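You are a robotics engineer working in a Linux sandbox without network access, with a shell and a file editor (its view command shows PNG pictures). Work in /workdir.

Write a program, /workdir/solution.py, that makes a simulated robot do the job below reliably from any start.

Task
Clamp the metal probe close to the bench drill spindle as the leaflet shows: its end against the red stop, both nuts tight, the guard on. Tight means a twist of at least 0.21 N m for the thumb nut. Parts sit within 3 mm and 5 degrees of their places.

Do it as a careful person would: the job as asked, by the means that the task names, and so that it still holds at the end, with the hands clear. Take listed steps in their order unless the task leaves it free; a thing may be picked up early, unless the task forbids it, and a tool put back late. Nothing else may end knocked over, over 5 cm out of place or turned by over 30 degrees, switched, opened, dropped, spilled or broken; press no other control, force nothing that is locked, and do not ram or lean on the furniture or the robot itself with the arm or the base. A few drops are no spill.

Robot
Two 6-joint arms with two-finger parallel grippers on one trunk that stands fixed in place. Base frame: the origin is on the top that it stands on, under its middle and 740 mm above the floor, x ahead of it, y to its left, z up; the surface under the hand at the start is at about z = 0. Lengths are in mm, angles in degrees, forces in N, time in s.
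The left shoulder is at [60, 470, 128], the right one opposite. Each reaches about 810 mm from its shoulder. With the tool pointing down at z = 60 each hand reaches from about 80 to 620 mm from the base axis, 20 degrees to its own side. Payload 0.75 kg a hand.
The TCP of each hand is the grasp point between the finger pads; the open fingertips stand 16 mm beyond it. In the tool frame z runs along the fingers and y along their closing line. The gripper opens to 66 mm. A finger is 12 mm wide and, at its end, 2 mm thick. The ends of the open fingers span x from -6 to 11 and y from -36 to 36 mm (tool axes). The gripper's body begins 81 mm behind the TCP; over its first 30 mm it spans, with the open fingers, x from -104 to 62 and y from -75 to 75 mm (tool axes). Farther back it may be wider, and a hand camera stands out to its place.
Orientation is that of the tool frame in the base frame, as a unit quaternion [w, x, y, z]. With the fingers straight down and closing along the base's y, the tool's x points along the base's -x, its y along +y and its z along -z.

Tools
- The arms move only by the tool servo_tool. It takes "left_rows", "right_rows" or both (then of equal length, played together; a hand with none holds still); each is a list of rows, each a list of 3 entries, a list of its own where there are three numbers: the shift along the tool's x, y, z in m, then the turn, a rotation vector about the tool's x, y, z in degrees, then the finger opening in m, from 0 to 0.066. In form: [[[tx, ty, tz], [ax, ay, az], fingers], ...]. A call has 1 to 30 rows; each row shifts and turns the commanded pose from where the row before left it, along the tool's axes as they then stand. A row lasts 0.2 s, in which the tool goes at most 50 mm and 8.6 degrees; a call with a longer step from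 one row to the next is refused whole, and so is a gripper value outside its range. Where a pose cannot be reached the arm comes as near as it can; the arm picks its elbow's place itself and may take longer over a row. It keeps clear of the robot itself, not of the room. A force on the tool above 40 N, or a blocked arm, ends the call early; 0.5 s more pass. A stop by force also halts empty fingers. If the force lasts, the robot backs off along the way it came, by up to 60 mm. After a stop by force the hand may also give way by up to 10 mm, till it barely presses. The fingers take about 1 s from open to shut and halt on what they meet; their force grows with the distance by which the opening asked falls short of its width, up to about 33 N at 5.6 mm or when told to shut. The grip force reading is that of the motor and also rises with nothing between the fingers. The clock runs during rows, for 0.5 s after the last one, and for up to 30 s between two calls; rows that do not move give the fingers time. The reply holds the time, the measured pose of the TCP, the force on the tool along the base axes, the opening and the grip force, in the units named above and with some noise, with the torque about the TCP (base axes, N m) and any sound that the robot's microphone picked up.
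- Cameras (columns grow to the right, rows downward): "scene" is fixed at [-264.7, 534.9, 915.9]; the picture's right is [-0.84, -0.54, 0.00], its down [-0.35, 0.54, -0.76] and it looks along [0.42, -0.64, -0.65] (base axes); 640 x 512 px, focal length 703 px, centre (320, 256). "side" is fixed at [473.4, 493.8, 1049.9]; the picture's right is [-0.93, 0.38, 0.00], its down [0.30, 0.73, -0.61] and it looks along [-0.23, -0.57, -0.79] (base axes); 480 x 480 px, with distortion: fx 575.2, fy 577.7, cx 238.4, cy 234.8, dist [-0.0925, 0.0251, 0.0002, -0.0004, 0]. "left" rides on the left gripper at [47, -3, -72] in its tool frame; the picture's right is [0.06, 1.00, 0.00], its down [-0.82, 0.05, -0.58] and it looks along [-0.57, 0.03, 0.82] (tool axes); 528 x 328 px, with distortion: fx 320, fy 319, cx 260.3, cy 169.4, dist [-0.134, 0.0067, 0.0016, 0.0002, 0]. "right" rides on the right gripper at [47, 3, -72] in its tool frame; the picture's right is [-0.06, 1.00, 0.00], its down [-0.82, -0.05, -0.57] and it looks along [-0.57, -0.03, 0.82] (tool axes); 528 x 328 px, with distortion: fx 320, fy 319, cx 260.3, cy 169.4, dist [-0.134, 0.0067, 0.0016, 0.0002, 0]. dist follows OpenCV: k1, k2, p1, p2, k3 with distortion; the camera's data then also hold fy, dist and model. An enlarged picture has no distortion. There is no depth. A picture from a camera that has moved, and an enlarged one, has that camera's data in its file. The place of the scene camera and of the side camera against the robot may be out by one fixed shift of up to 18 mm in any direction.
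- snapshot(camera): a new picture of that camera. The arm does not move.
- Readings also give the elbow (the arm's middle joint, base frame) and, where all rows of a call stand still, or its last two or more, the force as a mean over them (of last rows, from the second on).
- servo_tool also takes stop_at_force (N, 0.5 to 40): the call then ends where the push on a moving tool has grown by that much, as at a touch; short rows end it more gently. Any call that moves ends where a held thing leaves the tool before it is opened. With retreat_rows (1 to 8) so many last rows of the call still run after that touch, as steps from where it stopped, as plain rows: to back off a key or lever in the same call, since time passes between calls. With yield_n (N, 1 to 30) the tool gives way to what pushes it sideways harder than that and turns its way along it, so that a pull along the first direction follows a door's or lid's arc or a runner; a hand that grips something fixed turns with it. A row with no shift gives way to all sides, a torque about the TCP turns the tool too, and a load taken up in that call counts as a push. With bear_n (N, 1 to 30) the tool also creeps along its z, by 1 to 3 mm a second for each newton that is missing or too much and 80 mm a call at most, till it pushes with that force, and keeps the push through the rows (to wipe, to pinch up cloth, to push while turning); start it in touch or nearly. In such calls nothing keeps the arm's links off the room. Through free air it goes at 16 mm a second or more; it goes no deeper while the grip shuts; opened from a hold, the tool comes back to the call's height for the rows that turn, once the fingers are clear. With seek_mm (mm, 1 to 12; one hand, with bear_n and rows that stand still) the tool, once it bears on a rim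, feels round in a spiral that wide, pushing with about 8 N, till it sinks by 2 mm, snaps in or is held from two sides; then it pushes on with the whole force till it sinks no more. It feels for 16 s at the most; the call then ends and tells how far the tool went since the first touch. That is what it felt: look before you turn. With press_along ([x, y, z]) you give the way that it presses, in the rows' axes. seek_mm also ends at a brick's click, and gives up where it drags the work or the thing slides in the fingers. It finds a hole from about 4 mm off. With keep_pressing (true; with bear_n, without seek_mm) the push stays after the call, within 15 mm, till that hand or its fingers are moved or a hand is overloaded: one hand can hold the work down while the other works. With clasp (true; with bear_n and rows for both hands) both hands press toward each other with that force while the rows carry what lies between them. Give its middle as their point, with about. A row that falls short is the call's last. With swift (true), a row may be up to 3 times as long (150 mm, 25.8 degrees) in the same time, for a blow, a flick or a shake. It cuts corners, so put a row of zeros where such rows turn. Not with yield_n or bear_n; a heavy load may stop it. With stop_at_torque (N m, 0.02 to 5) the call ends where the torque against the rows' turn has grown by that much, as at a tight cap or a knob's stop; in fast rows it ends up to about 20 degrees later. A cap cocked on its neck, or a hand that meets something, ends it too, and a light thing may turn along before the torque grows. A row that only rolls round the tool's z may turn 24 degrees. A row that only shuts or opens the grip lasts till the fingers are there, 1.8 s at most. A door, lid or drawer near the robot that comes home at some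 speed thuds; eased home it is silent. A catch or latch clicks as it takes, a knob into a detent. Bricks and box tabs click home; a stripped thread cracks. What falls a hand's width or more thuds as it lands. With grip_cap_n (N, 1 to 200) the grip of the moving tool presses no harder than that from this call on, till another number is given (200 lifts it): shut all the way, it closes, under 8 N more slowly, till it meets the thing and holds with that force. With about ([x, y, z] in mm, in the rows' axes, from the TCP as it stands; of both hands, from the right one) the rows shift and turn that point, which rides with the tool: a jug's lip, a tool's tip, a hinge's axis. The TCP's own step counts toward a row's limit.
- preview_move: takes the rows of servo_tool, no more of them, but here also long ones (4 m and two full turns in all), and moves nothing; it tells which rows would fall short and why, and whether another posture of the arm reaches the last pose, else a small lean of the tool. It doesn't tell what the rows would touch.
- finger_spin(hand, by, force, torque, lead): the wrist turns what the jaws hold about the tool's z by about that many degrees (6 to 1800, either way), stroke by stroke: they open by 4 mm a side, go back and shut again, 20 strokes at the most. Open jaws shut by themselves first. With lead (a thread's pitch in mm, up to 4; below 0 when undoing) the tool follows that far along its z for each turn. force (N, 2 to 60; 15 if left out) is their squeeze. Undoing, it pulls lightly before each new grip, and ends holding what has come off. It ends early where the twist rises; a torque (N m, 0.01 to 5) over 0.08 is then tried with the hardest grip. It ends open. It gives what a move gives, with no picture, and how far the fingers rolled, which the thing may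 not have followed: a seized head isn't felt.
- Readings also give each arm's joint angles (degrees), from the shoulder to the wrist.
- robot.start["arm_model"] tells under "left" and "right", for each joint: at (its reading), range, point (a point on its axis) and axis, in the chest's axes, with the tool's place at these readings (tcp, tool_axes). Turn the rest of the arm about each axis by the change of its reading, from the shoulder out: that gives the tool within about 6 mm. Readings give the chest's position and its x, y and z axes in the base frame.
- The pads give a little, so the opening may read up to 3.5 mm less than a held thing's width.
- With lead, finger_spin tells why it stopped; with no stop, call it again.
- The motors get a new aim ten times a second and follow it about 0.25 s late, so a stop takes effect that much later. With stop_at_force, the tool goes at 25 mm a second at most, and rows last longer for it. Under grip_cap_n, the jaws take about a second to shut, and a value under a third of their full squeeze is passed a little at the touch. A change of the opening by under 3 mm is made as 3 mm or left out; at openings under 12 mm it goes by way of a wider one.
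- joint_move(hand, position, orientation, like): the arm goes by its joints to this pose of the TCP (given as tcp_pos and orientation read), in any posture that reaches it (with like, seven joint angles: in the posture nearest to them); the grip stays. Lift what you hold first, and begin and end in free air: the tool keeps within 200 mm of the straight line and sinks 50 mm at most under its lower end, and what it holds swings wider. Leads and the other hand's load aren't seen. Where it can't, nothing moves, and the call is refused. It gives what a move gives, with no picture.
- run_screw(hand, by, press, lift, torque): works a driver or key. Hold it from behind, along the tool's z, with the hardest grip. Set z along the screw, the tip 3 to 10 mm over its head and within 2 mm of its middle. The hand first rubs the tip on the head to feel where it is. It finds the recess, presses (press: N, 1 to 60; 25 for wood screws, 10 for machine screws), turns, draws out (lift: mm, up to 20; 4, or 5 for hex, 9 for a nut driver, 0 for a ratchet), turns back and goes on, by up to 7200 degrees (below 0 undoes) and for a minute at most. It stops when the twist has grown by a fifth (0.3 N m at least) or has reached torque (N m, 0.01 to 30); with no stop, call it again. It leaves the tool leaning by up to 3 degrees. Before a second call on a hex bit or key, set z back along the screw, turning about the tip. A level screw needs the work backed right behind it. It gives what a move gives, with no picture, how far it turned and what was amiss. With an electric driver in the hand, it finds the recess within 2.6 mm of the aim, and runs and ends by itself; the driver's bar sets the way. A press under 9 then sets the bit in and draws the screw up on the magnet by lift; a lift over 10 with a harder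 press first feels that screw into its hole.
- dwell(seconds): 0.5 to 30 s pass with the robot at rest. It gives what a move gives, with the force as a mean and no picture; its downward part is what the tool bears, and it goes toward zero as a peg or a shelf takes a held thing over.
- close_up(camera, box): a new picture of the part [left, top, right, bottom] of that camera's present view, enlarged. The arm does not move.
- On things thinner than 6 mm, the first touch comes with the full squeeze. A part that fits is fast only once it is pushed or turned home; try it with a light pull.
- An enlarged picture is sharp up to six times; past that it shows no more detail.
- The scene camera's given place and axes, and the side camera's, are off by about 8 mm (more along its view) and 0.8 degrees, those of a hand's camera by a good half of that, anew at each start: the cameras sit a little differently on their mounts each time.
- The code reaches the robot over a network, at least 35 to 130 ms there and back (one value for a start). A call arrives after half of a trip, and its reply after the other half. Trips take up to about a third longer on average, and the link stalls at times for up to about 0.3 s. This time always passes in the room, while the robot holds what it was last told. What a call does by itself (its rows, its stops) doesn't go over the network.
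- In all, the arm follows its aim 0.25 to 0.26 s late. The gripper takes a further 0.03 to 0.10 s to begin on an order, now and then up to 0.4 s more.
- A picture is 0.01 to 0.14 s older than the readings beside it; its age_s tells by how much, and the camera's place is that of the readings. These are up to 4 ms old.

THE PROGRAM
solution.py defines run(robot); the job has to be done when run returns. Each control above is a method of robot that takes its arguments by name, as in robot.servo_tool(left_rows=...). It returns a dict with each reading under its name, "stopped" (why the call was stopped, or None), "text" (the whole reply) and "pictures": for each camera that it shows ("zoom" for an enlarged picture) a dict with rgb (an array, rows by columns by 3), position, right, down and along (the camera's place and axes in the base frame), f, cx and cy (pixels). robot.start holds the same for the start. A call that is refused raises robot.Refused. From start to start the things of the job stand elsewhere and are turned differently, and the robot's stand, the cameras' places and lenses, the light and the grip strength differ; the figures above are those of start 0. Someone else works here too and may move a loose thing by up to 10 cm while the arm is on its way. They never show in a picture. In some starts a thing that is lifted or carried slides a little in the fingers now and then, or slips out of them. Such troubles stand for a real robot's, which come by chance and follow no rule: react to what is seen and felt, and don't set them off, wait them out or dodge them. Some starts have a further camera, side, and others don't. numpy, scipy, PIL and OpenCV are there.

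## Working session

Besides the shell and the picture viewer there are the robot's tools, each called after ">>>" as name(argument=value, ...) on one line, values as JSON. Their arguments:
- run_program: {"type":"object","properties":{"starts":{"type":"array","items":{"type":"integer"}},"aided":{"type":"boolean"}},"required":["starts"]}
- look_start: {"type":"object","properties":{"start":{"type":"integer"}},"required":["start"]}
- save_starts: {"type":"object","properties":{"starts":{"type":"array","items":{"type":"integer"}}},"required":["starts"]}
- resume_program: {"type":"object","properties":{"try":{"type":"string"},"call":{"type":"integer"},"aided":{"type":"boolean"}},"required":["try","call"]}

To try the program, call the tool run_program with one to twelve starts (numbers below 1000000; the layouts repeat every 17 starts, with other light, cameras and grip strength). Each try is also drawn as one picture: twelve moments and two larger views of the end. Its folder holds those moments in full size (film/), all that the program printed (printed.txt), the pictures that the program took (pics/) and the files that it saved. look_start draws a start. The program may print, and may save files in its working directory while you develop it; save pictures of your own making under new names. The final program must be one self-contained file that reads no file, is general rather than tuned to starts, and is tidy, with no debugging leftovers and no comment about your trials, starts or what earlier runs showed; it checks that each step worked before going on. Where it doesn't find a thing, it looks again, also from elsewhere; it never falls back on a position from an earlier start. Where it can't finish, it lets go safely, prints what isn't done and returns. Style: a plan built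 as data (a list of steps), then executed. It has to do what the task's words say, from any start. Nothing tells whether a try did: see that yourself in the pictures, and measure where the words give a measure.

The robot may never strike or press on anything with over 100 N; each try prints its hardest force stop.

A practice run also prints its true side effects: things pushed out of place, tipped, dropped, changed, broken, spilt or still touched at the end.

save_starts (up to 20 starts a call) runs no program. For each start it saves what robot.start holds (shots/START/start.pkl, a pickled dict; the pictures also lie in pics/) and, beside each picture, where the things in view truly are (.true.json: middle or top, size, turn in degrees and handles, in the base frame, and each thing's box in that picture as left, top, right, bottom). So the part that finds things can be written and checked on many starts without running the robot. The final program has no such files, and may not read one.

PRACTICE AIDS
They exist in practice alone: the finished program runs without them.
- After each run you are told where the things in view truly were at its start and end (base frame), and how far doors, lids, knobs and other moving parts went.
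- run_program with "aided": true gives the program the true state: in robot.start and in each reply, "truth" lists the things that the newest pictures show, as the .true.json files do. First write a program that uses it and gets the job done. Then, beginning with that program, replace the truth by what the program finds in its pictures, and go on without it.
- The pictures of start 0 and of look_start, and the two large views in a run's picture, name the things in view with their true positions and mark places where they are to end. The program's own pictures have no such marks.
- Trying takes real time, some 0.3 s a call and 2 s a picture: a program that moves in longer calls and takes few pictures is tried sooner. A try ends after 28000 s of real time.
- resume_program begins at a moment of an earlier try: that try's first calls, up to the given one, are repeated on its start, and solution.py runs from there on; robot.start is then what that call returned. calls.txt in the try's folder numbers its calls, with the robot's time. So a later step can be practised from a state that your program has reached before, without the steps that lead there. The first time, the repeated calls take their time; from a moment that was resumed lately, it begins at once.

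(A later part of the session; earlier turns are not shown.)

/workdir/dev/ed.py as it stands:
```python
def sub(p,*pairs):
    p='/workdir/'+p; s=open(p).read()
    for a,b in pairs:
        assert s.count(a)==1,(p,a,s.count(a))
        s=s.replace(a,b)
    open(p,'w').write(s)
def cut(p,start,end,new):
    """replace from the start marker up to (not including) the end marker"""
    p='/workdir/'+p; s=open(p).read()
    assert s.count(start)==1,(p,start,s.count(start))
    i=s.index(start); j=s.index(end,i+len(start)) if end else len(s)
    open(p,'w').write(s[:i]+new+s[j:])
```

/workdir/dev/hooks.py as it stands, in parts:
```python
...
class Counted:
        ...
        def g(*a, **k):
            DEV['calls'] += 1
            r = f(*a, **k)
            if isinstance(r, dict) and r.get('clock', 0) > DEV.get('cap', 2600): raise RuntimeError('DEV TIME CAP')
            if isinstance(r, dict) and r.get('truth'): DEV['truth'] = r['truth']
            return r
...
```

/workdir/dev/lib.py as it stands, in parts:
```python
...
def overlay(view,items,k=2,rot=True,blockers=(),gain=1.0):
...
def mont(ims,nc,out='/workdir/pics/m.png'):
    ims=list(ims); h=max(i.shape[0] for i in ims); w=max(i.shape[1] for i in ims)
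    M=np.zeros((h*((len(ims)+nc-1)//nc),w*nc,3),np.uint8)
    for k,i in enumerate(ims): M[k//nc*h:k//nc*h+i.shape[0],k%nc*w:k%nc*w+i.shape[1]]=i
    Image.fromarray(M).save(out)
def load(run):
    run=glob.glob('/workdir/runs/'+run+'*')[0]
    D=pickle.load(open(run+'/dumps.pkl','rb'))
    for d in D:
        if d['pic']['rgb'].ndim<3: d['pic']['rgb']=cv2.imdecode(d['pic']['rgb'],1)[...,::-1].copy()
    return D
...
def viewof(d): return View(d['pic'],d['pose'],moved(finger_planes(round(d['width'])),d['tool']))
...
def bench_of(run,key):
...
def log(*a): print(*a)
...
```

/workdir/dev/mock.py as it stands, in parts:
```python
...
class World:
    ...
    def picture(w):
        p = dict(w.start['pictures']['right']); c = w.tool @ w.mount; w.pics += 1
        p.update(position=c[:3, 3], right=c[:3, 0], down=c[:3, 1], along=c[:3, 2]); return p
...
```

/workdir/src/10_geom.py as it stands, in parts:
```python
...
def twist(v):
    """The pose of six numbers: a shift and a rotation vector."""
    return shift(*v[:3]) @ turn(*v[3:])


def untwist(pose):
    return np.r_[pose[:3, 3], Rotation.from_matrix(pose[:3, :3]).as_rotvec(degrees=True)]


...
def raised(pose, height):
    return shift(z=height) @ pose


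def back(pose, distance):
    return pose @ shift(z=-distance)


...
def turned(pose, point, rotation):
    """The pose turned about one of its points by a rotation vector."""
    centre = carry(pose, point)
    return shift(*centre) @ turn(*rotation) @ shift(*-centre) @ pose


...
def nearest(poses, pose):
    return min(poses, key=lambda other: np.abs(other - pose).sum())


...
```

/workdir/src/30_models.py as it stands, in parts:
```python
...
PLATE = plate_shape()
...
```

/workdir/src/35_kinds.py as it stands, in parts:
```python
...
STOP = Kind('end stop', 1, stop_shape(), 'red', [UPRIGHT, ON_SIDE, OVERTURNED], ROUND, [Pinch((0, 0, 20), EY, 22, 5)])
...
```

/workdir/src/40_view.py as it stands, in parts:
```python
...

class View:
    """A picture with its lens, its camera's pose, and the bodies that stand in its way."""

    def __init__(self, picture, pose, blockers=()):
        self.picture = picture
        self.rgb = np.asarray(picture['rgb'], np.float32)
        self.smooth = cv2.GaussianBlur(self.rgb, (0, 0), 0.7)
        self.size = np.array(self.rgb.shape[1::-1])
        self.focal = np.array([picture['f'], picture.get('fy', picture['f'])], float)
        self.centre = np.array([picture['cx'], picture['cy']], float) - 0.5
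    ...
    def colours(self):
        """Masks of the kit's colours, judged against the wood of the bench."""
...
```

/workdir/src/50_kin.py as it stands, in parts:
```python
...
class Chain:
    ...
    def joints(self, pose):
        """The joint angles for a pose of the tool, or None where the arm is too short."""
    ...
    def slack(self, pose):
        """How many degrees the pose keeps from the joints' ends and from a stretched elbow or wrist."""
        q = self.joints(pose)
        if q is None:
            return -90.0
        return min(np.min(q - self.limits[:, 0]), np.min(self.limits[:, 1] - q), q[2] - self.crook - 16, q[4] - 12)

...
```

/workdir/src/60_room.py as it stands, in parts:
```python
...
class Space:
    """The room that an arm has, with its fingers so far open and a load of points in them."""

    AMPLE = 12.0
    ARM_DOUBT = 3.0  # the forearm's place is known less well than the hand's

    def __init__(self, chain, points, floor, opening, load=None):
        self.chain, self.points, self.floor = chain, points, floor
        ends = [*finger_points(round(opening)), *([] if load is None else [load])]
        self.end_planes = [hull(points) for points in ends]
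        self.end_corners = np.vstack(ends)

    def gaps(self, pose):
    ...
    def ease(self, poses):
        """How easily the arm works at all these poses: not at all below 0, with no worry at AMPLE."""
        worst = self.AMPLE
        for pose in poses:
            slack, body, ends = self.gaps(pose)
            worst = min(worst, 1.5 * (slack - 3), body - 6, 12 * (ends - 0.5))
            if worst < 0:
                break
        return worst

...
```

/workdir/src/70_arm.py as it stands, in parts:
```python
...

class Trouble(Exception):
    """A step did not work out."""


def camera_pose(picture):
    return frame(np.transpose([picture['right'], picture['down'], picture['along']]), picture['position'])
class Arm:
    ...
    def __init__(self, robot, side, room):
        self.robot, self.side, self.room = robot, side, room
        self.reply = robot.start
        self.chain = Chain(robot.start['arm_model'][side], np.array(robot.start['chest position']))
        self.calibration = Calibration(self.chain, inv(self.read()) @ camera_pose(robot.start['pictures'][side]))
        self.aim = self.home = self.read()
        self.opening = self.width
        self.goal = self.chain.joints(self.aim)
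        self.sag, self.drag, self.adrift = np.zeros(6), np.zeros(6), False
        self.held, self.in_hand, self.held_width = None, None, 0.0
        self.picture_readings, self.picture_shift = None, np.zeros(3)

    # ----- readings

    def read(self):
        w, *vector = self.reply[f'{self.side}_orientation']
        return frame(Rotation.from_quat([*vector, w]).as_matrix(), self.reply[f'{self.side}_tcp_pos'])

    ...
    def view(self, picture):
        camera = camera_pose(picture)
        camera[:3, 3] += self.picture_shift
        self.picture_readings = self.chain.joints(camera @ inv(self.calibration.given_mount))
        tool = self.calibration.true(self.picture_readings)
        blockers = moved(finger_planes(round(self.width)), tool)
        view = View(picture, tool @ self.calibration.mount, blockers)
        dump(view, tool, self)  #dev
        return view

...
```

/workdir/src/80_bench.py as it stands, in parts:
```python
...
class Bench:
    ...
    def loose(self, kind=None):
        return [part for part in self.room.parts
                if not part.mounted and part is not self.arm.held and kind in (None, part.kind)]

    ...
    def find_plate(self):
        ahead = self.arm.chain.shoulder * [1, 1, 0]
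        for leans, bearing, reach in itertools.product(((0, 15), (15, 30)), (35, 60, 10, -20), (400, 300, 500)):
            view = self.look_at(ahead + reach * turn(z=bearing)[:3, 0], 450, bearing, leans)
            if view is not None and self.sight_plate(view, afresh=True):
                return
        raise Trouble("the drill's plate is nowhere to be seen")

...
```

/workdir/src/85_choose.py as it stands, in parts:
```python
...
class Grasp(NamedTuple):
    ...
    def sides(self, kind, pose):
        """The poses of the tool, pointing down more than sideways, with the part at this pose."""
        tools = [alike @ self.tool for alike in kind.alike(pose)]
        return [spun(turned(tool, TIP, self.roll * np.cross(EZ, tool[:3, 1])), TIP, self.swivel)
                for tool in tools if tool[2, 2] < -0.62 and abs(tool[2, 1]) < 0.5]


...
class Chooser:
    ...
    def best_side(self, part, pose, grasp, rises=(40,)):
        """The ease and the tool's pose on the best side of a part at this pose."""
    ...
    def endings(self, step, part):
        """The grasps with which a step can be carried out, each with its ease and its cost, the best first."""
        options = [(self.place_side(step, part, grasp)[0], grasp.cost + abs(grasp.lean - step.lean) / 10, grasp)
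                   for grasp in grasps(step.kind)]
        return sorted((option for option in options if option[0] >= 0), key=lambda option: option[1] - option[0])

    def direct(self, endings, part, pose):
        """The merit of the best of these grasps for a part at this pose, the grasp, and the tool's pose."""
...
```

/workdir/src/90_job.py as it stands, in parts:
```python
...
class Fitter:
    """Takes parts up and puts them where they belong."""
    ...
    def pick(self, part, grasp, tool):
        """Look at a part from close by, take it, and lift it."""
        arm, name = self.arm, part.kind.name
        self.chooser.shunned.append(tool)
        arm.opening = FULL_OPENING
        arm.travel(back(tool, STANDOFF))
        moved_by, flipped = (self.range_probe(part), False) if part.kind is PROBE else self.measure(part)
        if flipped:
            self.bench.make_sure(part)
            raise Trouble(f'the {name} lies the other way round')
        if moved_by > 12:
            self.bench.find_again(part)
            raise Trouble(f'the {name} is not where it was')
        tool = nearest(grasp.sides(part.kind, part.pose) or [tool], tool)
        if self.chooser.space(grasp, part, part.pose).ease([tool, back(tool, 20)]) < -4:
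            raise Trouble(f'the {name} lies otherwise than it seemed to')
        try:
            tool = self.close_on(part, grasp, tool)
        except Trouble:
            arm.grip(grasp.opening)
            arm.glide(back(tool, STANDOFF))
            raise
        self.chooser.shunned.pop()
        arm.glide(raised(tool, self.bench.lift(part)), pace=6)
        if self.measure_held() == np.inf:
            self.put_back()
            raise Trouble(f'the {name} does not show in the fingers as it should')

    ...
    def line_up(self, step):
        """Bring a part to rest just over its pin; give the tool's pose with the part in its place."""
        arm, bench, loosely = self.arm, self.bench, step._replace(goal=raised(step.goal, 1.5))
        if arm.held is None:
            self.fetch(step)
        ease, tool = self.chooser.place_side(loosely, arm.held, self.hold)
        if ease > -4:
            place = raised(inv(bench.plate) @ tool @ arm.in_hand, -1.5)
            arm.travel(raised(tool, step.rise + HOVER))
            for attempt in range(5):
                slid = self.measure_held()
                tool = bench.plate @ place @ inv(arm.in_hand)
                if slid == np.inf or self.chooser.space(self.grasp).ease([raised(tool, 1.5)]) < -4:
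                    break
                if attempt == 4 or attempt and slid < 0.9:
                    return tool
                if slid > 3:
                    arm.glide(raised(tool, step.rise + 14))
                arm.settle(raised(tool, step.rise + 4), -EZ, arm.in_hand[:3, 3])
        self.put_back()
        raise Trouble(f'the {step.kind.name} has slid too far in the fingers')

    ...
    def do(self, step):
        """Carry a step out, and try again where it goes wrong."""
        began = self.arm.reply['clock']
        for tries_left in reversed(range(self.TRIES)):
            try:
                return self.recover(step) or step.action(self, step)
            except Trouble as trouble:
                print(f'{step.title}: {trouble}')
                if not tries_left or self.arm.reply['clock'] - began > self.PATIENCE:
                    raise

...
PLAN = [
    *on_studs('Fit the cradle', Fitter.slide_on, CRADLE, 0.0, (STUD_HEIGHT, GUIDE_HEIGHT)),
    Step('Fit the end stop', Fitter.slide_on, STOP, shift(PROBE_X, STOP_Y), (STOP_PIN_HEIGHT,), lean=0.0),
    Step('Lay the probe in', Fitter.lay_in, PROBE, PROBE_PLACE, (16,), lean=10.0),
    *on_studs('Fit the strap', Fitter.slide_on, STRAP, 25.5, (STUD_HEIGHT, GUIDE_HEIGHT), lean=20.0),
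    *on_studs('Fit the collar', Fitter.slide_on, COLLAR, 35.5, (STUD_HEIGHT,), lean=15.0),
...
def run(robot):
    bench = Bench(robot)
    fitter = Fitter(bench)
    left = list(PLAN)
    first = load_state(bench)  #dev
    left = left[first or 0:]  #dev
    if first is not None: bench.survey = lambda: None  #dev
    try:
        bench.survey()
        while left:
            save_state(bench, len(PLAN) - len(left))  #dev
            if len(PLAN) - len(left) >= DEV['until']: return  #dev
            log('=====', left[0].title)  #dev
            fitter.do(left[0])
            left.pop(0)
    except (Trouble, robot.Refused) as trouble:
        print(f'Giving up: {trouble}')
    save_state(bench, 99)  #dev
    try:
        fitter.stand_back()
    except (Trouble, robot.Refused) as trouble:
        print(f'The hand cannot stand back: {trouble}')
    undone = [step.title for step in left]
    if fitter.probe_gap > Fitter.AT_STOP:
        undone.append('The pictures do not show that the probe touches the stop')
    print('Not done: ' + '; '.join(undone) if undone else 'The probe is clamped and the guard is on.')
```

View /workdir/pics/m.png

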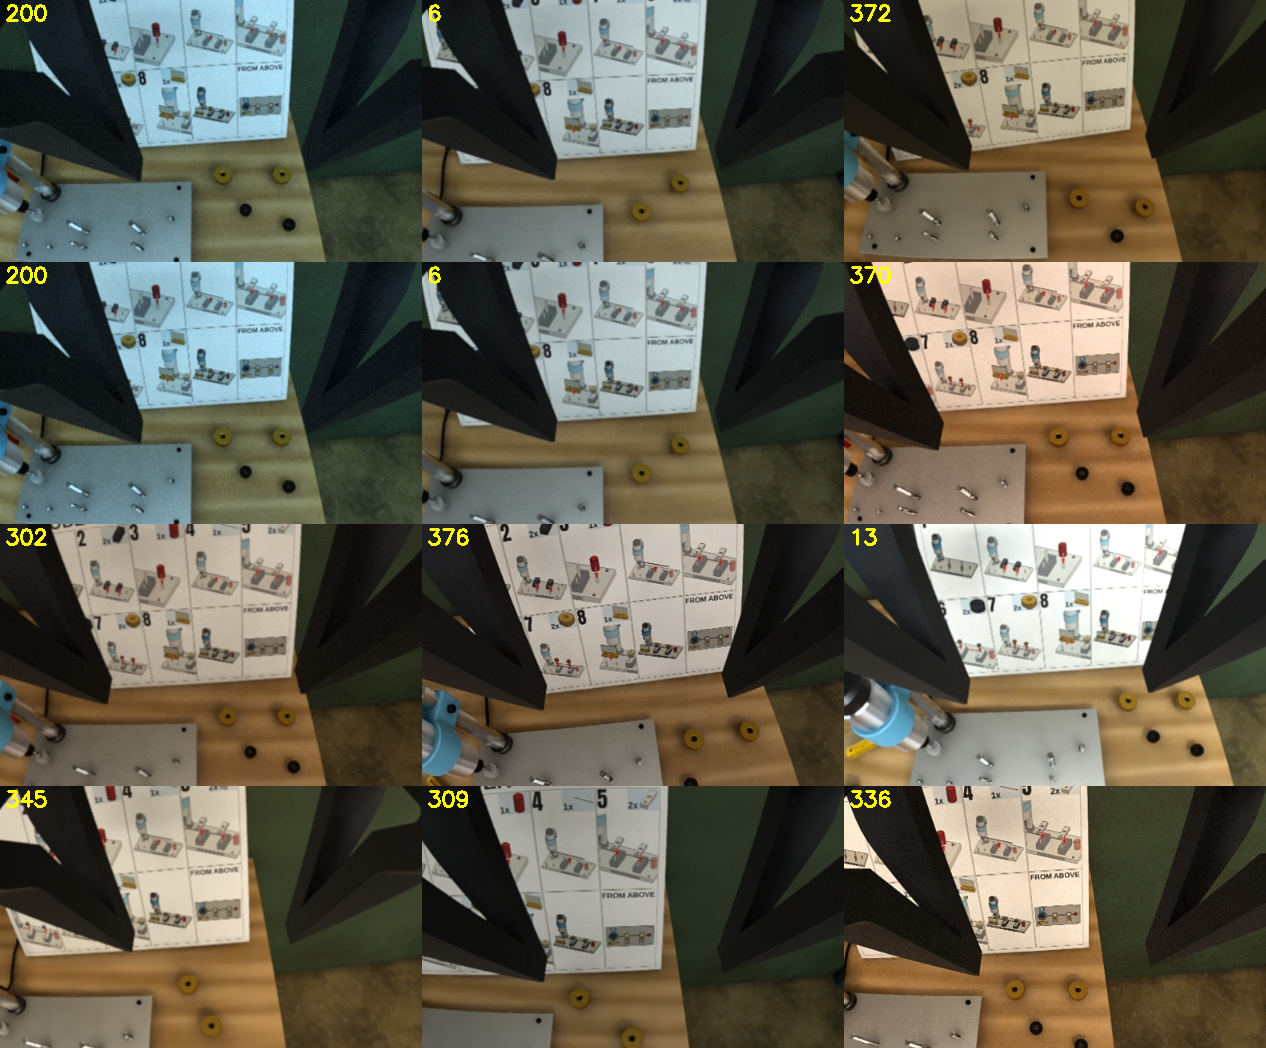

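```bash
cd /workdir; cat > dev/c2.py <<'EOF'
exec(open('/workdir/dev/lib.py').read())
R=np.load('/tmp/R.npy')
def cast(rgb):
    pixels = cv2.GaussianBlur(np.asarray(rgb, np.float32), (0, 0), 2).reshape(-1, 3)
    pixels = pixels[pixels.max(axis=1) < 245]
    pale = np.log(pixels[pixels[:, 2] > np.percentile(pixels[:, 2], 90)])
    return np.median(pale - pale.mean(axis=1, keepdims=True), axis=0)
out=[]
for r in R:
    st=pickle.load(open(f'/workdir/shots/{int(r[0])}/start.pkl','rb')); c=cast(st['pictures']['right']['rgb'])
    out.append((r[0],c[0]-c[2],c[0]-c[1],r[1]-(c[0]-c[2]),r[2]-(c[0]-c[1]),r[3],*c))
O=np.array(out)
for k in range(1,9): print(k,np.percentile(O[:,k],[0,2,10,50,90,98,100]))
print(O[np.argsort(O[:,3])[[0,1,2,-3,-2,-1]]]); print(O[O[:,0]==200])
EOF
python3 dev/c2.py; sed -n 1,58p src/50_kin.py; grep -n "end stop" -A6 runs/016_start211/printed.txt | sed -n 1,60p | cut -c1-200 | tail -22
```

```text
1 [-0.34 -0.04  0.03  0.1   0.17  0.21  0.26]
2 [-0.25 -0.04 -0.01  0.03  0.07  0.09  0.13]
3 [0.58 0.6  0.62 0.66 0.69 0.71 0.72]
4 [0.22 0.22 0.23 0.24 0.25 0.26 0.26]
5 [4.4  4.41 4.46 4.6  4.8  4.85 4.87]
6 [-0.2  -0.03  0.01  0.05  0.08  0.1   0.13]
7 [-0.   -0.    0.    0.01  0.02  0.03  0.05]
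8 [-0.13 -0.11 -0.09 -0.06 -0.02  0.01  0.15]
[[324.     0.1    0.05   0.58   0.22   4.71   0.05   0.    -0.05]
 [341.     0.08   0.02   0.59   0.22   4.74   0.03   0.02  -0.05]
 [  5.     0.07   0.01   0.6    0.22   4.85   0.03   0.02  -0.05]
 [366.     0.15   0.06   0.71   0.26   4.51   0.07   0.01  -0.08]
 [345.     0.17   0.06   0.72   0.25   4.58   0.08   0.02  -0.1 ]
 [372.     0.22   0.06   0.72   0.26   4.41   0.09   0.03  -0.13]]
[[200.    -0.34  -0.25   0.66   0.24   4.58  -0.2    0.05   0.15]]
# --------------------------------------------------------------------------- arm kinematics

DOWN = turn(y=180)  # fingers down, closing along y, the camera looking along x
ALONG_FOREARM = turn(y=90)


class Chain:
    """The six joints of an arm."""

    GRAVITY = 9.81e-3
    # The links that the joints carry: the joint, the mass in kg, and where it lies in the joint's frame.
    MASSES = ((1, 0.79, (21, 0, 226)), (2, 0.32, (106, 0, 0)), (3, 0.41, (251, 7, 0)),
              (4, 0.12, (47, 0, 10)), (5, 0.84, (100, 0, 18)))
    AXES = (EZ, EY, EY, EX, EY, EX)

    def __init__(self, model, chest):
        points = np.array(model['point'], float)
        self.shoulder = points[1] + chest
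        self.upper = np.linalg.norm(points[3] - points[1])
        self.fore = np.linalg.norm(points[5] - points[3])
        self.hand = np.linalg.norm(np.array(model['tcp']) - points[5])
        rise = (points[3] - points[1])[2] / self.upper
        reach = np.sign((points[3] - points[1])[:2] @ (points[5] - points[1])[:2])
        self.crook = reach * np.degrees(np.arccos(rise)) - model['at'][1]
        self.limits = np.array([model['range'][k] for k in (0, 1, 3, 4, 5, 6)], float)

    def links(self, q):
        """The frame of each joint, and last the tool's."""
        elbow = self.upper * np.array([np.sin(np.radians(self.crook)), 0, np.cos(np.radians(self.crook))])
        steps = (shift(*self.shoulder) @ turn(z=q[0]), turn(y=q[1]), shift(*elbow) @ turn(y=q[2] - 90),
                 turn(x=q[3]), shift(self.fore) @ turn(y=q[4]), turn(x=q[5]), shift(self.hand) @ ALONG_FOREARM)
        return list(itertools.accumulate(steps, np.matmul))

    def joints(self, pose):
        """The joint angles for a pose of the tool, or None where the arm is too short."""
        x, y, z = pose[:3, 3] - self.hand * pose[:3, 2] - self.shoulder
        out = np.hypot(x, y)
        far = np.hypot(out, z)
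        a, b = self.upper, self.fore
        if not abs(a - b) + 50 < far < a + b:
            return None
        upper = np.degrees(np.arctan2(out, z) - np.arccos((a * a + far * far - b * b) / (2 * a * far)))
        bend = np.degrees(np.arccos((far * far - a * a - b * b) / (2 * a * b)))
        q = [np.degrees(np.arctan2(y, x)), upper - self.crook, bend + self.crook]
        m = inv(turn(z=q[0]) @ turn(y=q[1] + q[2] - 90)) @ pose @ inv(ALONG_FOREARM)
        wrist = np.arctan2(m[1, 0], -m[2, 0]), np.arccos(np.clip(m[0, 0], -1, 1)), np.arctan2(m[0, 1], m[0, 2])
        return np.r_[q, np.degrees(wrist)]

    def slack(self, pose):
        """How many degrees the pose keeps from the joints' ends and from a stretched elbow or wrist."""
        q = self.joints(pose)
        if q is None:
            return -90.0
        return min(np.min(q - self.limits[:, 0]), np.min(self.limits[:, 1] - q), q[2] - self.crook - 16, q[4] - 12)

    def torques(self, q):
        """The torque of the arm's own weight on each joint, in N m."""
        links = self.links(q)
40-      #26   plate [-0.45  0.2   0.85  1.02  0.27  0.59] 0.65 94
41-  found [('cradle', [190.0, 51.0, 12.0], 0, np.float64(1.3)), ('cradle', [145.0, -113.0, 12.0], 0, np.float64(1.41)), ('guard', [296.0, 19.0, 29.0], 0, np.float64(0.77))]
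42-      #27   plate [-0.36  0.87  0.48  0.21 -0.04 -0.16] 0.67 126
43-  strays cradle [ 145.01 -112.52   12.  ] 1
44-      #28       #29   plate [-0.3   0.72  0.8   0.12  0.01 -0.08] 0.76 73
45-  strays cradle [ 145.01 -112.52   12.  ] 1
--
78:===== Fit the cradle by the end stop
79-direct [188.84  48.23  12.  ] 20 0.0
80-      #51       #52   measure [189.35  47.83   1.49  -0.13  -0.38  -9.65] 0.75 1.6 
81-  settle 0 [ 2.61 -0.47 -1.39] 0.47 [-0.1  -0.44  0.09  0.31 -0.36 -0.1 ]
82-  settle 1 [0.34 1.66 1.03] 0.1 [-0.   -0.37 -0.15  0.55  0.   -0.04]
83-      #53       #54   measure [189.11  47.79   2.11   0.02   0.16  -9.61] 0.73 0.7 
84-  at grasp [-0.39  1.16  1.01  0.07 -0.09 -0.1 ] [184.73  49.68   8.32] 1.4
--
100:===== Fit the end stop
101-direct [425.11 -28.46  18.  ] -35 0.0
102-      #63       #64   measure [423.46 -29.5   -0.3   -0.     0.02   0.02] 0.72 2.0 
103-Traceback (most recent call last):
104-  File "solution.py", line 2463, in run
105-    _run(Counted(robot))
106-    ~~~~^^^^^^^^^^^^^^^^
```

```bash
cd /workdir; cat > dev/p2.py <<'EOF'
exec(open('/workdir/dev/lib.py').read())
b=bench_of('016_start211',2); f=Fitter(b); ch=f.chooser; step=PLAN[2]
part=b.loose(STOP)[0]; print(untwist(part.pose))
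E=ch.endings(step,part); m,g,tool=ch.direct(E,part,part.pose); print(m,g.lean,untwist(tool))
c=b.arm.chain
for d in (0,20,32,55): print(d,c.joints(back(tool,d)),c.slack(back(tool,d)))
part.pose=twist(np.array([423.46,-29.5,-0.3,0,0,0.02]))
t2=nearest(g.sides(STOP,part.pose),tool); print(untwist(t2))
for d in (0,20,32,55): print(d,c.joints(back(t2,d)),c.slack(back(t2,d)))
print(c.upper,c.fore,c.hand,c.crook)
for e in E[:8]: print(e[0],e[1],e[2].lean, ch.best_side(part,part.pose,e[2])[0])
EOF
python3 dev/p2.py; grep -n "def nearest" -A6 src/10_geom.py; grep -n "chain.joints" src/*.py
```

```text
[425.11 -28.46   0.     0.    -0.     0.02]
2.725831248573548 -35 [421.39 -26.31  31.89  37.69 140.78 -11.89]
0 [ 62.38  52.14  51.28 -35.54  80.38  99.68] 17.85978672637591
20 [ 63.54  51.28  49.73 -35.23  83.    99.21] 18.715447245395794
32 [ 64.23  50.89  48.57 -35.07  84.66  98.88] 19.108756058531952
55 [ 65.56  50.42  45.83 -34.84  88.04  98.12] 18.5948293262516
[420.42 -26.46  31.59  56.11 135.52 -17.69]
0 [ 61.96  63.12  29.81 -33.58  97.18 105.65] 2.5747356266161034
20 [ 63.01  65.68  21.59 -33.97 102.48 103.35] -5.649150991336304
32 None -90.0
55 None -90.0
305.89530888851505 299.97708245797713 199.7133445716635 11.235068950070092
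12.0 0.0 0 -22.955398039270847
12.0 0.5 -5 -21.830932542456537
12.0 0.5 5 -6.0
12.0 1.0 -10 -7.622734018382478
12.0 1.0 10 -12.929284337494224
12.0 1.5 -15 -9.496471282415676
12.0 1.5 15 -7.515112505504219
12.0 2.0 -20 -13.42524610997856
74:def nearest(poses, pose):
75-    return min(poses, key=lambda other: np.abs(other - pose).sum())
76-
77-
78-def frame(axes, origin):
79-    """The pose with these axes (columns), made exactly square."""
80-    u, _, vt = np.linalg.svd(np.asarray(axes, float))
src/50_kin.py:105:        q = self.chain.joints(pose)
src/60_room.py:75:        links = self.chain.links(self.chain.joints(pose))
src/60_room.py:119:            return (q for q in map(self.chain.joints, poses) if q is not None)
src/70_arm.py:25:        self.goal = self.chain.joints(self.aim)
src/70_arm.py:38:        return self.chain.joints(self.read())
src/70_arm.py:107:        if any(self.chain.joints(pose) is None for pose in poses):
src/70_arm.py:137:        ways = (space.route(self.chain.joints(self.pose), self.chain.joints(target), clearance, headroom)
src/70_arm.py:185:        self.picture_readings = self.chain.joints(camera @ inv(self.calibration.given_mount))
src/70_arm.py:208:        space, bodies, here = self.space(), self.room.bodies(self.held), self.chain.joints(self.pose)
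src/70_arm.py:214:                off = np.linalg.norm((self.chain.joints(pose) - here) * REACHES) / 5 if bearing is None else abs(
src/90_job.py:417:        log('  stroke', angle, grasp.lean, arm.chain.joints(start))  #dev
```

```bash
cd /workdir; cat > /tmp/e2.py <<'EOF'
exec(open('/workdir/dev/ed.py').read())
sub('src/10_geom.py',
("""    return min(poses, key=lambda other: np.abs(other - pose).sum())
""", """    \"\"\"That one of the poses which is most like this, above all in how it is turned.\"\"\"
    return min(poses, key=lambda other: np.linalg.norm((other - pose) * [100, 100, 100, 1]))
"""))
sub('src/60_room.py',
("""        \"\"\"How easily the arm works at all these poses: not at all below 0, with no worry at AMPLE.\"\"\"
""", """        \"\"\"How easily the arm works at all these poses: hardly below 0, not at all below LEAST, well at AMPLE.\"\"\"
"""),
("    AMPLE = 12.0\n", "    LEAST, AMPLE = -4.0, 12.0\n"),
("""            if worst < 0:
                break
""", """            if worst < self.LEAST:
                break
"""))
sub('src/90_job.py',
("ease([tool, back(tool, 20)]) < -4:", "ease([tool, back(tool, 32)]) < Space.LEAST:"),
("        if ease > -4:\n", "        if ease > Space.LEAST:\n"),
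("ease([raised(tool, 1.5)]) < -4:", "ease([raised(tool, 1.5)]) < Space.LEAST:"),
("""            except Trouble as trouble:
                print(f'{step.title}: {trouble}')
""", """            except Exception as trouble:  # whatever spoils one try, the next starts from new pictures
                if not isinstance(trouble, Trouble): import traceback; print(traceback.format_exc())  #dev
                print(f'{step.title}: {trouble}')
"""),
("""    except (Trouble, robot.Refused) as trouble:
        print(f'Giving up: {trouble}')
""", """    except Exception as trouble:
        if not isinstance(trouble, Trouble): import traceback; print(traceback.format_exc())  #dev
        print(f'Giving up: {trouble}')
"""),
("""    except (Trouble, robot.Refused) as trouble:
        print(f'The hand cannot stand back: {trouble}')
""", """    except Exception as trouble:
        print(f'The hand cannot stand back: {trouble}')
"""))
sub('src/70_arm.py',
("""class Trouble(Exception):
    \"\"\"A step did not work out.\"\"\"


""", ""),
("""        if any(self.chain.joints(pose) is None for pose in poses):
            raise Trouble('a pose is out of reach')
""", ""),
("""        self.picture_readings, self.picture_shift = None, np.zeros(3)
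""", """        self.picture_readings, self.picture_shift = None, np.zeros(3)
        self.gains = white_balance(robot.start['pictures'][side]['rgb'])
"""),
("""        view = View(picture, tool @ self.calibration.mount, blockers)
""", """        rgb = np.minimum(np.asarray(picture['rgb']) * self.gains, 255 * self.gains.min())
        view = View({**picture, 'rgb': rgb}, tool @ self.calibration.mount, blockers)
"""))
sub('src/50_kin.py',
("""        q = self.chain.joints(pose)
        return q - self.error""", """        q = self.chain.joints(pose)
        if q is None:
            raise Trouble('a pose is out of reach')
        return q - self.error"""))
sub('src/40_view.py',
("""class View:
""", """def white_balance(rgb):
    \"\"\"The gains that turn the palest things in a picture, which are paper and bare metal, a slightly warm grey.\"\"\"
    pixels = cv2.GaussianBlur(np.asarray(rgb, np.float32), (0, 0), 2).reshape(-1, 3)
    pixels = pixels[pixels.max(axis=1) < 245]
    pale = np.log(pixels[pixels[:, 2] >= np.percentile(pixels[:, 2], 90)] + 1)
    return np.exp((0.05, 0.01, -0.06) - np.median(pale - pale.mean(axis=1, keepdims=True), axis=0))


class View:
"""))
EOF
python3 /tmp/e2.py; sed -n 1,40p src/10_geom.py; grep -n "\['rgb'\]" dev/hooks.py
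```

```text
import functools
import itertools
from typing import Callable, NamedTuple

import cv2
import numpy as np
from scipy import ndimage
from scipy.sparse.csgraph import dijkstra
from scipy.spatial import ConvexHull, cKDTree
from scipy.spatial.transform import Rotation

# --------------------------------------------------------------------------- geometry
# Lengths are in mm, angles in degrees, poses are 4 x 4 matrices.

EX, EY, EZ = np.eye(3)


def unit(v):
    v = np.asarray(v, float)
    return v / np.maximum(np.linalg.norm(v, axis=-1, keepdims=True), 1e-12)


def shift(x=0.0, y=0.0, z=0.0):
    pose = np.eye(4)
    pose[:3, 3] = x, y, z
    return pose


def turn(x=0.0, y=0.0, z=0.0):
    """The pose that turns by this rotation vector."""
    pose = np.eye(4)
    pose[:3, :3] = cv2.Rodrigues(np.radians([float(x), float(y), float(z)]))[0]
    return pose


def twist(v):
    """The pose of six numbers: a shift and a rotation vector."""
    return shift(*v[:3]) @ turn(*v[3:])


24:    pic['rgb'] = cv2.imencode('.jpg', np.asarray(pic['rgb'], np.uint8)[..., ::-1], [cv2.IMWRITE_JPEG_QUALITY, 97, cv2.IMWRITE_JPEG_SAMPLING_FACTOR, cv2.IMWRITE_JPEG_SAMPLING_FACTOR_444])[1]
```

```bash
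cd /workdir; cat > /tmp/e3.py <<'EOF'
exec(open('/workdir/dev/ed.py').read())
sub('src/10_geom.py',
("""from scipy.spatial.transform import Rotation

""", """from scipy.spatial.transform import Rotation


class Trouble(Exception):
    \"\"\"A step did not work out.\"\"\"


"""))
EOF
python3 /tmp/e3.py; head -12 src/70_arm.py; ls src; cat > dev/p1.py <<'EOF'
exec(open('/workdir/dev/lib.py').read())
D=load('016_start200')
g=white_balance(pickle.load(open('/workdir/shots/200/start.pkl','rb'))['pictures']['right']['rgb']); print(g)
ims=[]
for i in range(4,len(D)):
    D[i]['pic']['rgb']=np.minimum(D[i]['pic']['rgb']*g,255*g.min())
    v=viewof(D[i]); f=find_plate(v)
    print(i, untwist(f.pose), round(f.score,2), round(f.support), 'grey', v.colours['grey'].mean().round(2))
    if i in (4,7,8,17):
        ims.append(overlay(v,[(PLATE,f.pose)],k=1.3)); 
mont(ims,2)
EOF
python3 dev/p1.py
```

```text
# --------------------------------------------------------------------------- the arm


def camera_pose(picture):
    return frame(np.transpose([picture['right'], picture['down'], picture['along']]), picture['position'])


class Arm:
    """One arm and its camera. All poses that go in and out are true ones, as far as it is calibrated."""

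    FRICTION = np.array([0.14, 0.36, 0.38, 0.17, 0.16, 0.13])  # by how much each moving joint trails its aim
    GAZE = unit((-0.43, 0.0, 0.9))  # the way from the camera to the middle of its free view
10_geom.py
20_shape.py
30_models.py
35_kinds.py
40_view.py
45_find.py
50_kin.py
60_room.py
70_arm.py
80_bench.py
85_choose.py
90_job.py
[1.28 0.96 0.82]
4 [ 329.79 -228.47    9.34   -1.55    0.82   -1.44] 0.63 194 grey 0.38
5 [ 330.98 -231.13    5.54   -1.42   -0.35   -1.49] 0.61 310 grey 0.28
6 [ 533.15 -218.01   -8.7    -1.16    3.25    0.39] 0.35 191 grey 0.46
7 [ 334.69 -232.01   13.06   -1.25   -1.38   -1.3 ] 0.61 295 grey 0.24
8 [ 337.6  -233.39   10.93   -1.43   -1.13   -1.45] 0.6 320 grey 0.18
9 [ 330.7  -176.45   22.58    5.55    8.19  177.88] 0.26 103 grey 0.23
10 [ 514.53 -409.28   34.84   -1.01   -2.63    0.48] 0.33 180 grey 0.37
11 [ 328.49 -230.05    4.92   -1.29    0.36   -1.46] 0.59 316 grey 0.28
12 [ 527.22 -417.37   20.17    3.14   -6.95    1.15] 0.38 188 grey 0.44
13 [ 526.61 -391.79    3.99    4.95    4.56 -177.86] 0.43 165 grey 0.13
14 [ 325.38 -220.23    4.36   -0.61    2.2    -1.48] 0.65 137 grey 0.15
15 [ 527.34 -394.1    10.08    1.83   -0.52    0.86] 0.32 108 grey 0.22
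16 [ 323.12 -228.97   15.09   -1.77    0.7    -1.29] 0.73 278 grey 0.32
17 [ 332.18 -225.13   11.24   -1.57    0.37   -1.82] 0.63 329 grey 0.28
18 [ 318.23 -223.05   14.67   -1.7     1.67   -0.77] 0.74 294 grey 0.39
19 [ 326.96 -224.67   16.45   -0.75   -0.19   -2.16] 0.68 220 grey 0.12
20 [ 334.07 -235.99   15.4    -2.24   -1.42   -1.03] 0.62 345 grey 0.19
21 [ 508.83 -246.25   16.3     2.95   -1.79    9.61] 0.25 108 grey 0.12
22 [ 523.4  -428.77   28.03    3.83   -8.42    0.43] 0.34 153 grey 0.31
23 [ 331.14 -221.83    9.76   -1.28    0.79   -1.81] 0.65 396 grey 0.29
24 [ 330.81 -210.68   14.07    0.03    0.74   -2.24] 0.71 217 grey 0.38
25 [ 539.33 -379.94   -9.42   -4.      9.17 -179.2 ] 0.32 162 grey 0.2
26 [ 522.7  -404.29   29.67   -3.96   -6.38   -1.27] 0.34 206 grey 0.14
27 [ 537.75 -384.68    1.44   -8.08   -3.27  179.17] 0.36 151 grey 0.14
```

View /workdir/pics/m.png

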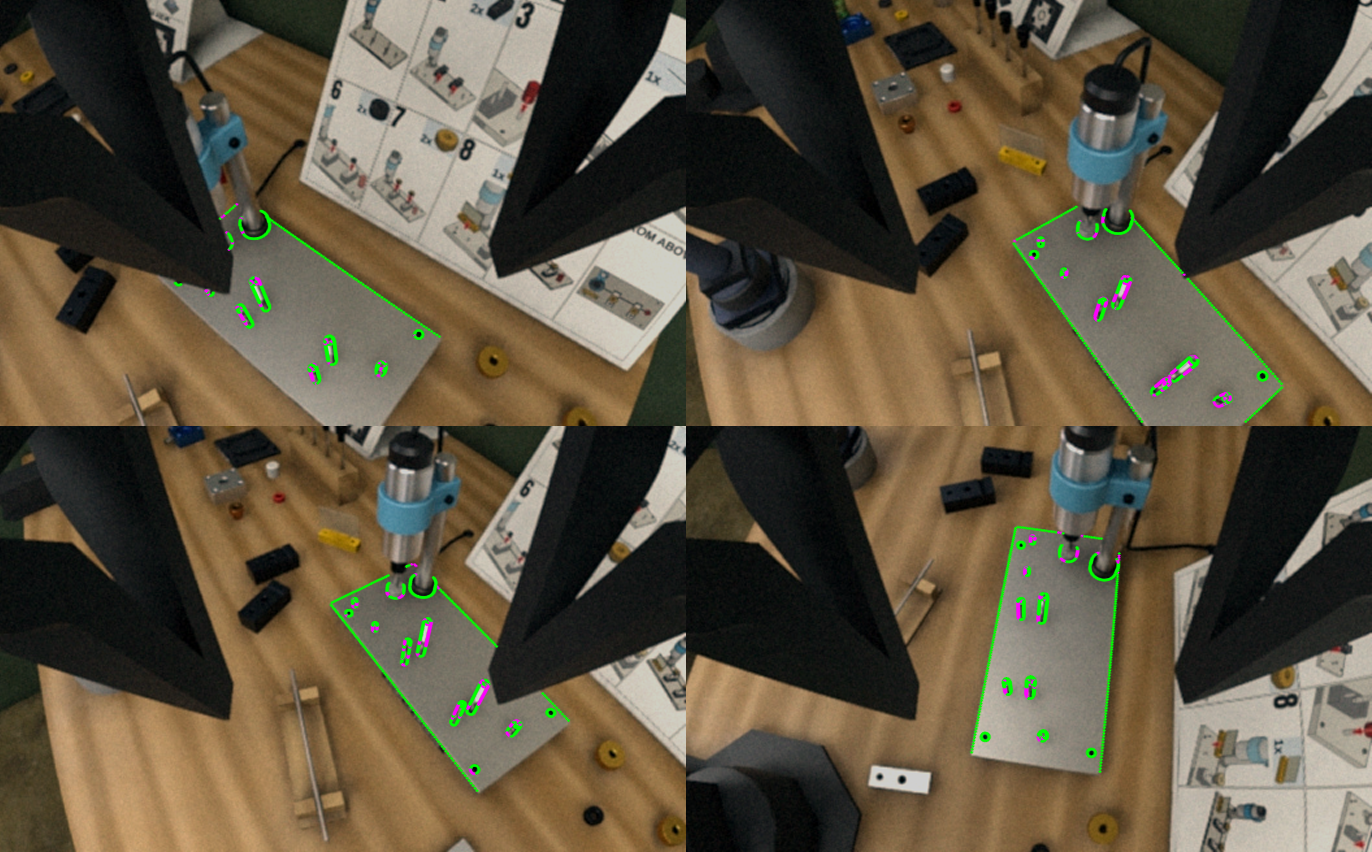

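```bash
cd /workdir; for s in 201 202 203 204 205 206 207 208 209 210; do echo "--- $s"; awk '/===== Tighten/{print "T"} /tighter/{printf "%s/%s:%s(w%s) ", $2,$3,$4,$NF; idle=$5} /^ *(#[0-9]+ *)*nut \[/{ if (idle!="") {print "idle",idle; idle=""} }' runs/016_start$s/printed.txt | cut -c1-420; done
```

```text
--- 201
T
0/-0.2:-0.14(w28.3) 2/2.0:0.35(w28.6) 4/3.6:0.36(w28.6) 6/5.7:0.37(w28.6) 8/7.0:0.37(w28.6) 10/9.2:0.36(w28.6) 12/11.2:0.39(w28.6) 14/13.1:0.37(w28.6) 16/15.0:0.43(w28.6) 18/17.3:0.41(w28.6) 20/18.9:0.42(w28.6) 22/21.2:0.49(w28.6) idle 0.08
T
0/0.1:0.06(w28.6) 2/1.6:0.14(w28.6) 4/3.2:0.22(w28.6) 6/5.3:0.23(w28.6) 8/7.2:0.23(w28.6) 10/8.8:0.27(w28.6) 12/10.6:0.23(w28.6) 14/12.7:0.37(w28.3) 16/14.6:0.42(w28.6) 18/16.7:0.27(w28.6) 20/18.7:0.34(w28.6) 22/20.5:0.41(w28.6) 24/22.8:0.39(w28.6) 26/24.9:0.37(w28.9) 28/27.2:0.35(w29.1) 30/29.0:0.32(w29.1) 32/31.2:0.3(w29.1) 34/33.3:0.3(w29.1) 36/35.7:0.23(w29.1) 38/37.8:0.22(w29.1) 40/40.0:0.19(w29.1) 42/41.8:0.24(
0/-0.0:0.02(w29.1) 2/1.6:0.2(w29.1) 4/3.1:0.22(w29.1) 6/5.3:0.24(w29.1) 8/7.7:0.16(w29.1) 10/9.8:0.1(w29.1) 12/12.0:0.11(w28.9) 14/14.1:0.04(w28.6) 16/16.0:0.15(w28.6) 18/17.4:0.29(w28.6) 20/18.8:0.32(w28.6) 22/20.6:0.41(w28.6) 24/22.5:0.48(w28.6) 26/24.2:0.45(w28.6) 28/26.7:0.4(w28.6) 30/28.6:0.36(w28.9) 32/31.1:0.37(w29.1) 34/33.1:0.34(w29.1) 36/35.1:0.33(w29.1) 38/37.4:0.33(w29.1) 40/39.4:0.3(w29.1) 42/41.6:0.28(w
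--- 202
T
0/-0.2:-0.32(w28.3) 2/1.6:0.36(w28.3) 4/3.3:0.35(w28.3) 6/5.6:0.38(w28.3) 8/7.5:0.36(w28.3) 10/9.2:0.35(w28.3) 12/11.6:0.35(w28.3) 14/13.9:0.37(w28.3) 16/16.1:0.34(w28.3) 18/17.5:0.38(w28.3) 20/19.2:0.42(w28.3) 22/21.8:0.38(w28.3) 24/23.7:0.34(w28.3) 26/25.4:0.43(w28.3) 28/27.4:0.38(w28.3) 30/29.4:0.37(w28.3) 32/31.1:0.41(w28.3) 34/33.1:0.41(w28.3) 36/35.3:0.5(w28.3) idle 0.08
T
0/-0.3:-0.05(w28.3) 2/1.2:0.28(w28.3) 4/3.3:0.31(w28.3) 6/5.3:0.29(w28.3) 8/7.2:0.28(w28.3) 10/9.2:0.31(w28.3) 12/10.8:0.33(w28.3) 14/12.8:0.39(w28.3) 16/14.4:0.44(w28.3) 18/16.6:0.44(w28.3) 20/18.4:0.42(w28.3) 22/19.7:0.48(w28.3) 24/22.1:0.48(w28.3) 26/23.7:0.52(w28.3) 28/25.7:0.65(w28.3) idle 0.14
--- 203
T
0/-0.3:-0.29(w28.4) 2/1.4:0.31(w28.4) 4/3.7:0.31(w28.4) 6/5.6:0.29(w28.4) 8/7.8:0.33(w28.4) 10/9.8:0.35(w28.4) 12/11.9:0.29(w28.4) 14/14.0:0.37(w28.4) 16/16.0:0.35(w28.4) 18/18.0:0.34(w28.4) 20/19.8:0.35(w28.4) 22/21.6:0.36(w28.4) 24/23.3:0.26(w28.7) 26/25.0:0.39(w28.7) 28/27.2:0.24(w28.7) 30/29.3:0.36(w28.7) 32/31.4:0.37(w28.7) 34/32.9:0.41(w28.7) 36/35.1:0.4(w28.7) 38/36.9:0.44(w28.7) 40/39.0:0.44(w28.7) 42/40.8:0.
T
0/-0.3:0.1(w28.7) 2/1.2:0.22(w28.7) 4/2.7:0.26(w28.7) 6/4.6:0.35(w28.7) 8/6.6:0.31(w29.0) 10/8.6:0.28(w29.0) 12/10.7:0.23(w29.0) 14/13.1:0.23(w29.3) 16/15.0:0.23(w29.3) 18/17.0:0.21(w29.3) 20/19.1:0.2(w29.3) 22/21.3:0.23(w29.3) 24/23.6:0.18(w29.0) 26/25.4:0.11(w29.0) 28/27.3:0.12(w29.0) 30/29.4:0.15(w28.7) 32/31.3:0.27(w28.7) 34/33.0:0.33(w28.7) 36/34.7:0.32(w28.7) 38/36.9:0.36(w28.7) 40/38.5:0.45(w28.7) 42/40.1:0.34
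--- 204
T
0/-0.2:-0.19(w28.4) 2/1.5:0.41(w28.4) 4/3.6:0.41(w28.4) 6/5.1:0.45(w28.4) 8/6.8:0.49(w28.4) idle 0.08
T
0/-0.0:-0.04(w28.8) 2/1.6:0.17(w28.8) 4/3.2:0.18(w28.6) 6/5.1:0.32(w28.4) 8/6.5:0.39(w28.4) 10/8.0:0.46(w28.4) 12/9.8:0.51(w28.4) 14/11.5:0.61(w28.4) idle 0.16
--- 205
T
0/-0.2:-0.34(w28.6) 2/1.2:0.39(w28.6) 4/3.3:0.4(w28.6) 6/5.3:0.44(w28.6) 8/7.2:0.42(w28.6) 10/9.2:0.45(w28.6) 12/11.2:0.47(w28.6) idle 0.08
T
0/-0.4:0.08(w29.1) 2/1.7:0.11(w29.1) 4/3.6:0.11(w28.9) 6/6.0:0.06(w28.9) 8/7.7:0.02(w28.6) 10/9.4:0.18(w28.6) 12/10.8:0.3(w28.6) 14/12.3:0.33(w28.6) 16/14.3:0.35(w28.6) 18/16.4:0.35(w28.6) 20/18.2:0.46(w28.6) 22/20.2:0.46(w28.6) 24/22.1:0.48(w28.6) 26/23.9:0.47(w28.6) 28/26.3:0.41(w28.6) 30/28.7:0.37(w28.9) 32/30.7:0.38(w29.1) 34/32.6:0.36(w29.1) 36/34.6:0.38(w29.1) 38/36.8:0.38(w29.1) 40/39.3:0.33(w29.1) 42/41.0:0.3
--- 206
T
0/-0.5:-0.22(w28.5) 2/1.5:0.3(w28.5) 4/3.4:0.34(w28.5) 6/5.4:0.33(w28.5) 8/7.3:0.32(w28.5) 10/9.3:0.33(w28.5) 12/12.3:0.32(w28.5) 14/13.5:0.35(w28.5) 16/15.5:0.32(w28.5) 18/17.7:0.34(w28.5) 20/19.7:0.34(w28.5) 22/21.6:0.36(w28.5) 24/23.6:0.35(w28.5) 26/25.9:0.35(w28.5) 28/28.1:0.34(w28.5) 30/29.6:0.35(w28.5) 32/31.5:0.35(w28.5) 34/33.1:0.34(w28.5) 36/35.8:0.38(w28.5) 38/37.8:0.4(w28.5) 40/39.3:0.39(w28.5) 42/41.9:0.3
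T
0/-0.1:0.07(w28.5) 2/0.9:0.43(w28.9) 4/2.5:0.46(w28.9) 6/4.7:0.4(w28.9) 8/6.6:0.36(w28.9) 10/8.5:0.32(w29.3) 12/10.4:0.3(w29.3) 14/12.8:0.24(w29.3) 16/15.3:0.24(w29.3) 18/17.1:0.22(w29.3) 20/19.4:0.21(w28.9) 22/21.7:0.2(w28.9) 24/23.8:0.18(w28.9) 26/25.4:0.23(w28.5) 28/27.2:0.3(w28.5) 30/28.5:0.39(w28.5) 32/30.4:0.5(w28.5) 34/32.2:0.47(w28.5) 36/33.9:0.54(w28.5) 38/36.5:0.51(w28.9) 40/39.0:0.42(w28.9) 42/41.0:0.38(w2
--- 207
T
0/-0.3:-0.01(w28.5) 2/1.6:0.41(w28.5) 4/3.9:0.41(w28.5) 6/5.7:0.46(w28.5) 8/7.0:0.43(w28.5) 10/9.0:0.43(w28.5) 12/11.0:0.47(w28.5) 14/13.0:0.45(w28.5) 16/14.9:0.52(w28.5) idle 0.08
T
0/-0.4:0.02(w28.5) 2/1.6:0.14(w28.5) 4/3.6:0.11(w28.5) 6/6.0:0.11(w28.5) 8/7.6:0.11(w28.5) 10/9.8:0.07(w28.5) 12/11.7:0.09(w28.5) 14/13.6:0.13(w28.5) 16/15.8:0.17(w28.5) 18/18.1:0.13(w28.5) 20/19.7:0.18(w28.5) 22/21.8:0.2(w28.5) 24/23.9:0.17(w28.5) 26/25.5:0.19(w28.5) 28/28.1:0.18(w28.5) 30/29.8:0.23(w28.5) 32/31.7:0.22(w28.5) 34/33.8:0.23(w28.5) 36/35.8:0.19(w28.5) 38/38.2:0.24(w28.1) 40/39.9:0.26(w28.1) 42/42.0:0.2
0/-0.9:0.17(w28.9) 2/1.0:0.26(w28.9) 4/3.6:0.15(w28.5) 6/5.4:0.26(w28.5) 8/6.8:0.3(w28.1) 10/8.6:0.34(w28.1) 12/10.7:0.38(w28.1) 14/12.5:0.41(w28.1) 16/14.4:0.37(w28.1) 18/16.3:0.29(w28.1) 20/18.2:0.43(w28.1) 22/20.3:0.45(w28.5) 24/21.9:0.53(w28.5) 26/23.9:0.54(w28.5) 28/25.6:0.58(w28.5) idle 0.14
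--- 208
T
0/-0.0:-0.31(w28.5) 2/1.8:0.33(w28.5) 4/3.4:0.37(w28.5) 6/5.9:0.34(w28.5) 8/7.8:0.36(w28.5) 10/9.8:0.35(w28.5) 12/11.6:0.31(w28.5) 14/13.8:0.39(w28.5) 16/15.7:0.37(w28.5) 18/17.6:0.4(w28.5) 20/19.7:0.4(w28.5) 22/21.4:0.41(w28.5) 24/23.0:0.43(w28.5) 26/25.1:0.43(w28.5) 28/26.8:0.42(w28.5) 30/29.2:0.42(w28.5) 32/30.9:0.48(w28.5) idle 0.09
T
0/-0.8:0.2(w28.8) 2/1.0:0.26(w28.8) 4/2.6:0.24(w28.8) 6/4.6:0.25(w28.8) 8/6.6:0.23(w29.1) 10/8.9:0.16(w29.1) 12/11.0:0.17(w29.1) 14/13.1:0.16(w29.1) 16/15.4:0.2(w29.1) 18/17.3:0.21(w29.1) 20/19.6:0.13(w28.8) 22/22.1:0.1(w28.8) 24/24.1:0.08(w28.5) 26/25.3:0.26(w28.5) 28/26.8:0.34(w28.5) 30/28.6:0.4(w28.5) 32/30.6:0.43(w28.5) 34/32.4:0.43(w28.5) 36/34.1:0.47(w28.5) 38/36.1:0.47(w28.5) 40/38.2:0.47(w28.5) 42/39.9:0.47(w
--- 209
T
0/-0.1:-0.06(w28.3) 2/1.8:0.38(w28.3) 4/3.9:0.37(w28.3) 6/5.9:0.38(w28.3) 8/7.7:0.41(w28.3) 10/9.6:0.39(w28.3) 12/11.2:0.52(w28.3) idle 0.05
T
0/-0.9:0.26(w28.7) 2/1.2:0.31(w28.7) 4/3.0:0.37(w28.7) 6/5.1:0.38(w28.7) 8/6.9:0.37(w28.7) 10/8.8:0.36(w28.7) 12/10.6:0.38(w28.7) 14/12.7:0.33(w28.7) 16/14.4:0.33(w29.0) 18/16.8:0.38(w29.0) 20/18.9:0.35(w29.0) 22/20.9:0.39(w29.0) 24/22.9:0.36(w29.0) 26/25.0:0.33(w29.0) 28/27.2:0.23(w29.0) 30/29.4:0.26(w28.7) 32/31.6:0.23(w28.7) 34/33.8:0.19(w28.7) 36/35.5:0.32(w28.3) 38/36.7:0.38(w28.3) 40/38.3:0.43(w28.3) 42/40.3:0.
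0/-0.1:-0.07(w29.0) 2/1.6:0.22(w28.7) 4/3.6:0.18(w28.7) 6/5.5:0.14(w28.7) 8/7.2:0.27(w28.3) 10/8.8:0.33(w28.3) 12/10.9:0.34(w28.3) 14/12.6:0.48(w28.3) 16/14.3:0.45(w28.3) 18/16.1:0.55(w28.3) 20/18.2:0.52(w28.3) 22/20.2:0.44(w28.3) 24/22.0:0.5(w28.3) 26/24.1:0.5(w28.7) 28/26.8:0.3(w28.7) 30/28.9:0.44(w29.0) 32/30.8:0.29(w29.0) 34/33.0:0.29(w29.0) 36/35.1:0.3(w29.0) 38/37.2:0.16(w29.0) 40/39.7:0.21(w29.0) 42/41.7:0.2(w
--- 210
T
0/-0.4:-0.17(w28.4) 2/2.1:0.42(w28.4) 4/3.9:0.37(w28.4) 6/5.1:0.44(w28.4) 8/7.1:0.46(w28.4) 10/9.2:0.46(w28.4) 12/11.3:0.45(w28.4) 14/13.3:0.5(w28.4) idle 0.09
T
0/-0.3:0.25(w28.4) 2/1.3:0.23(w28.4) 4/3.0:0.29(w28.4) 6/5.1:0.3(w28.4) 8/7.1:0.31(w28.4) 10/8.9:0.32(w28.4) 12/10.9:0.31(w28.4) 14/12.8:0.36(w28.4) 16/14.9:0.27(w28.4) 18/16.5:0.37(w28.4) 20/18.8:0.45(w28.4) 22/20.1:0.52(w28.4) 24/22.2:0.34(w28.4) 26/24.1:0.58(w28.4) 28/26.3:0.49(w28.7) 30/28.7:0.45(w28.7) 32/30.9:0.37(w28.7) 34/33.2:0.43(w29.0) 36/35.1:0.42(w29.0) 38/37.4:0.42(w29.0) 40/39.6:0.22(w29.0) 42/42.0:0.3
```

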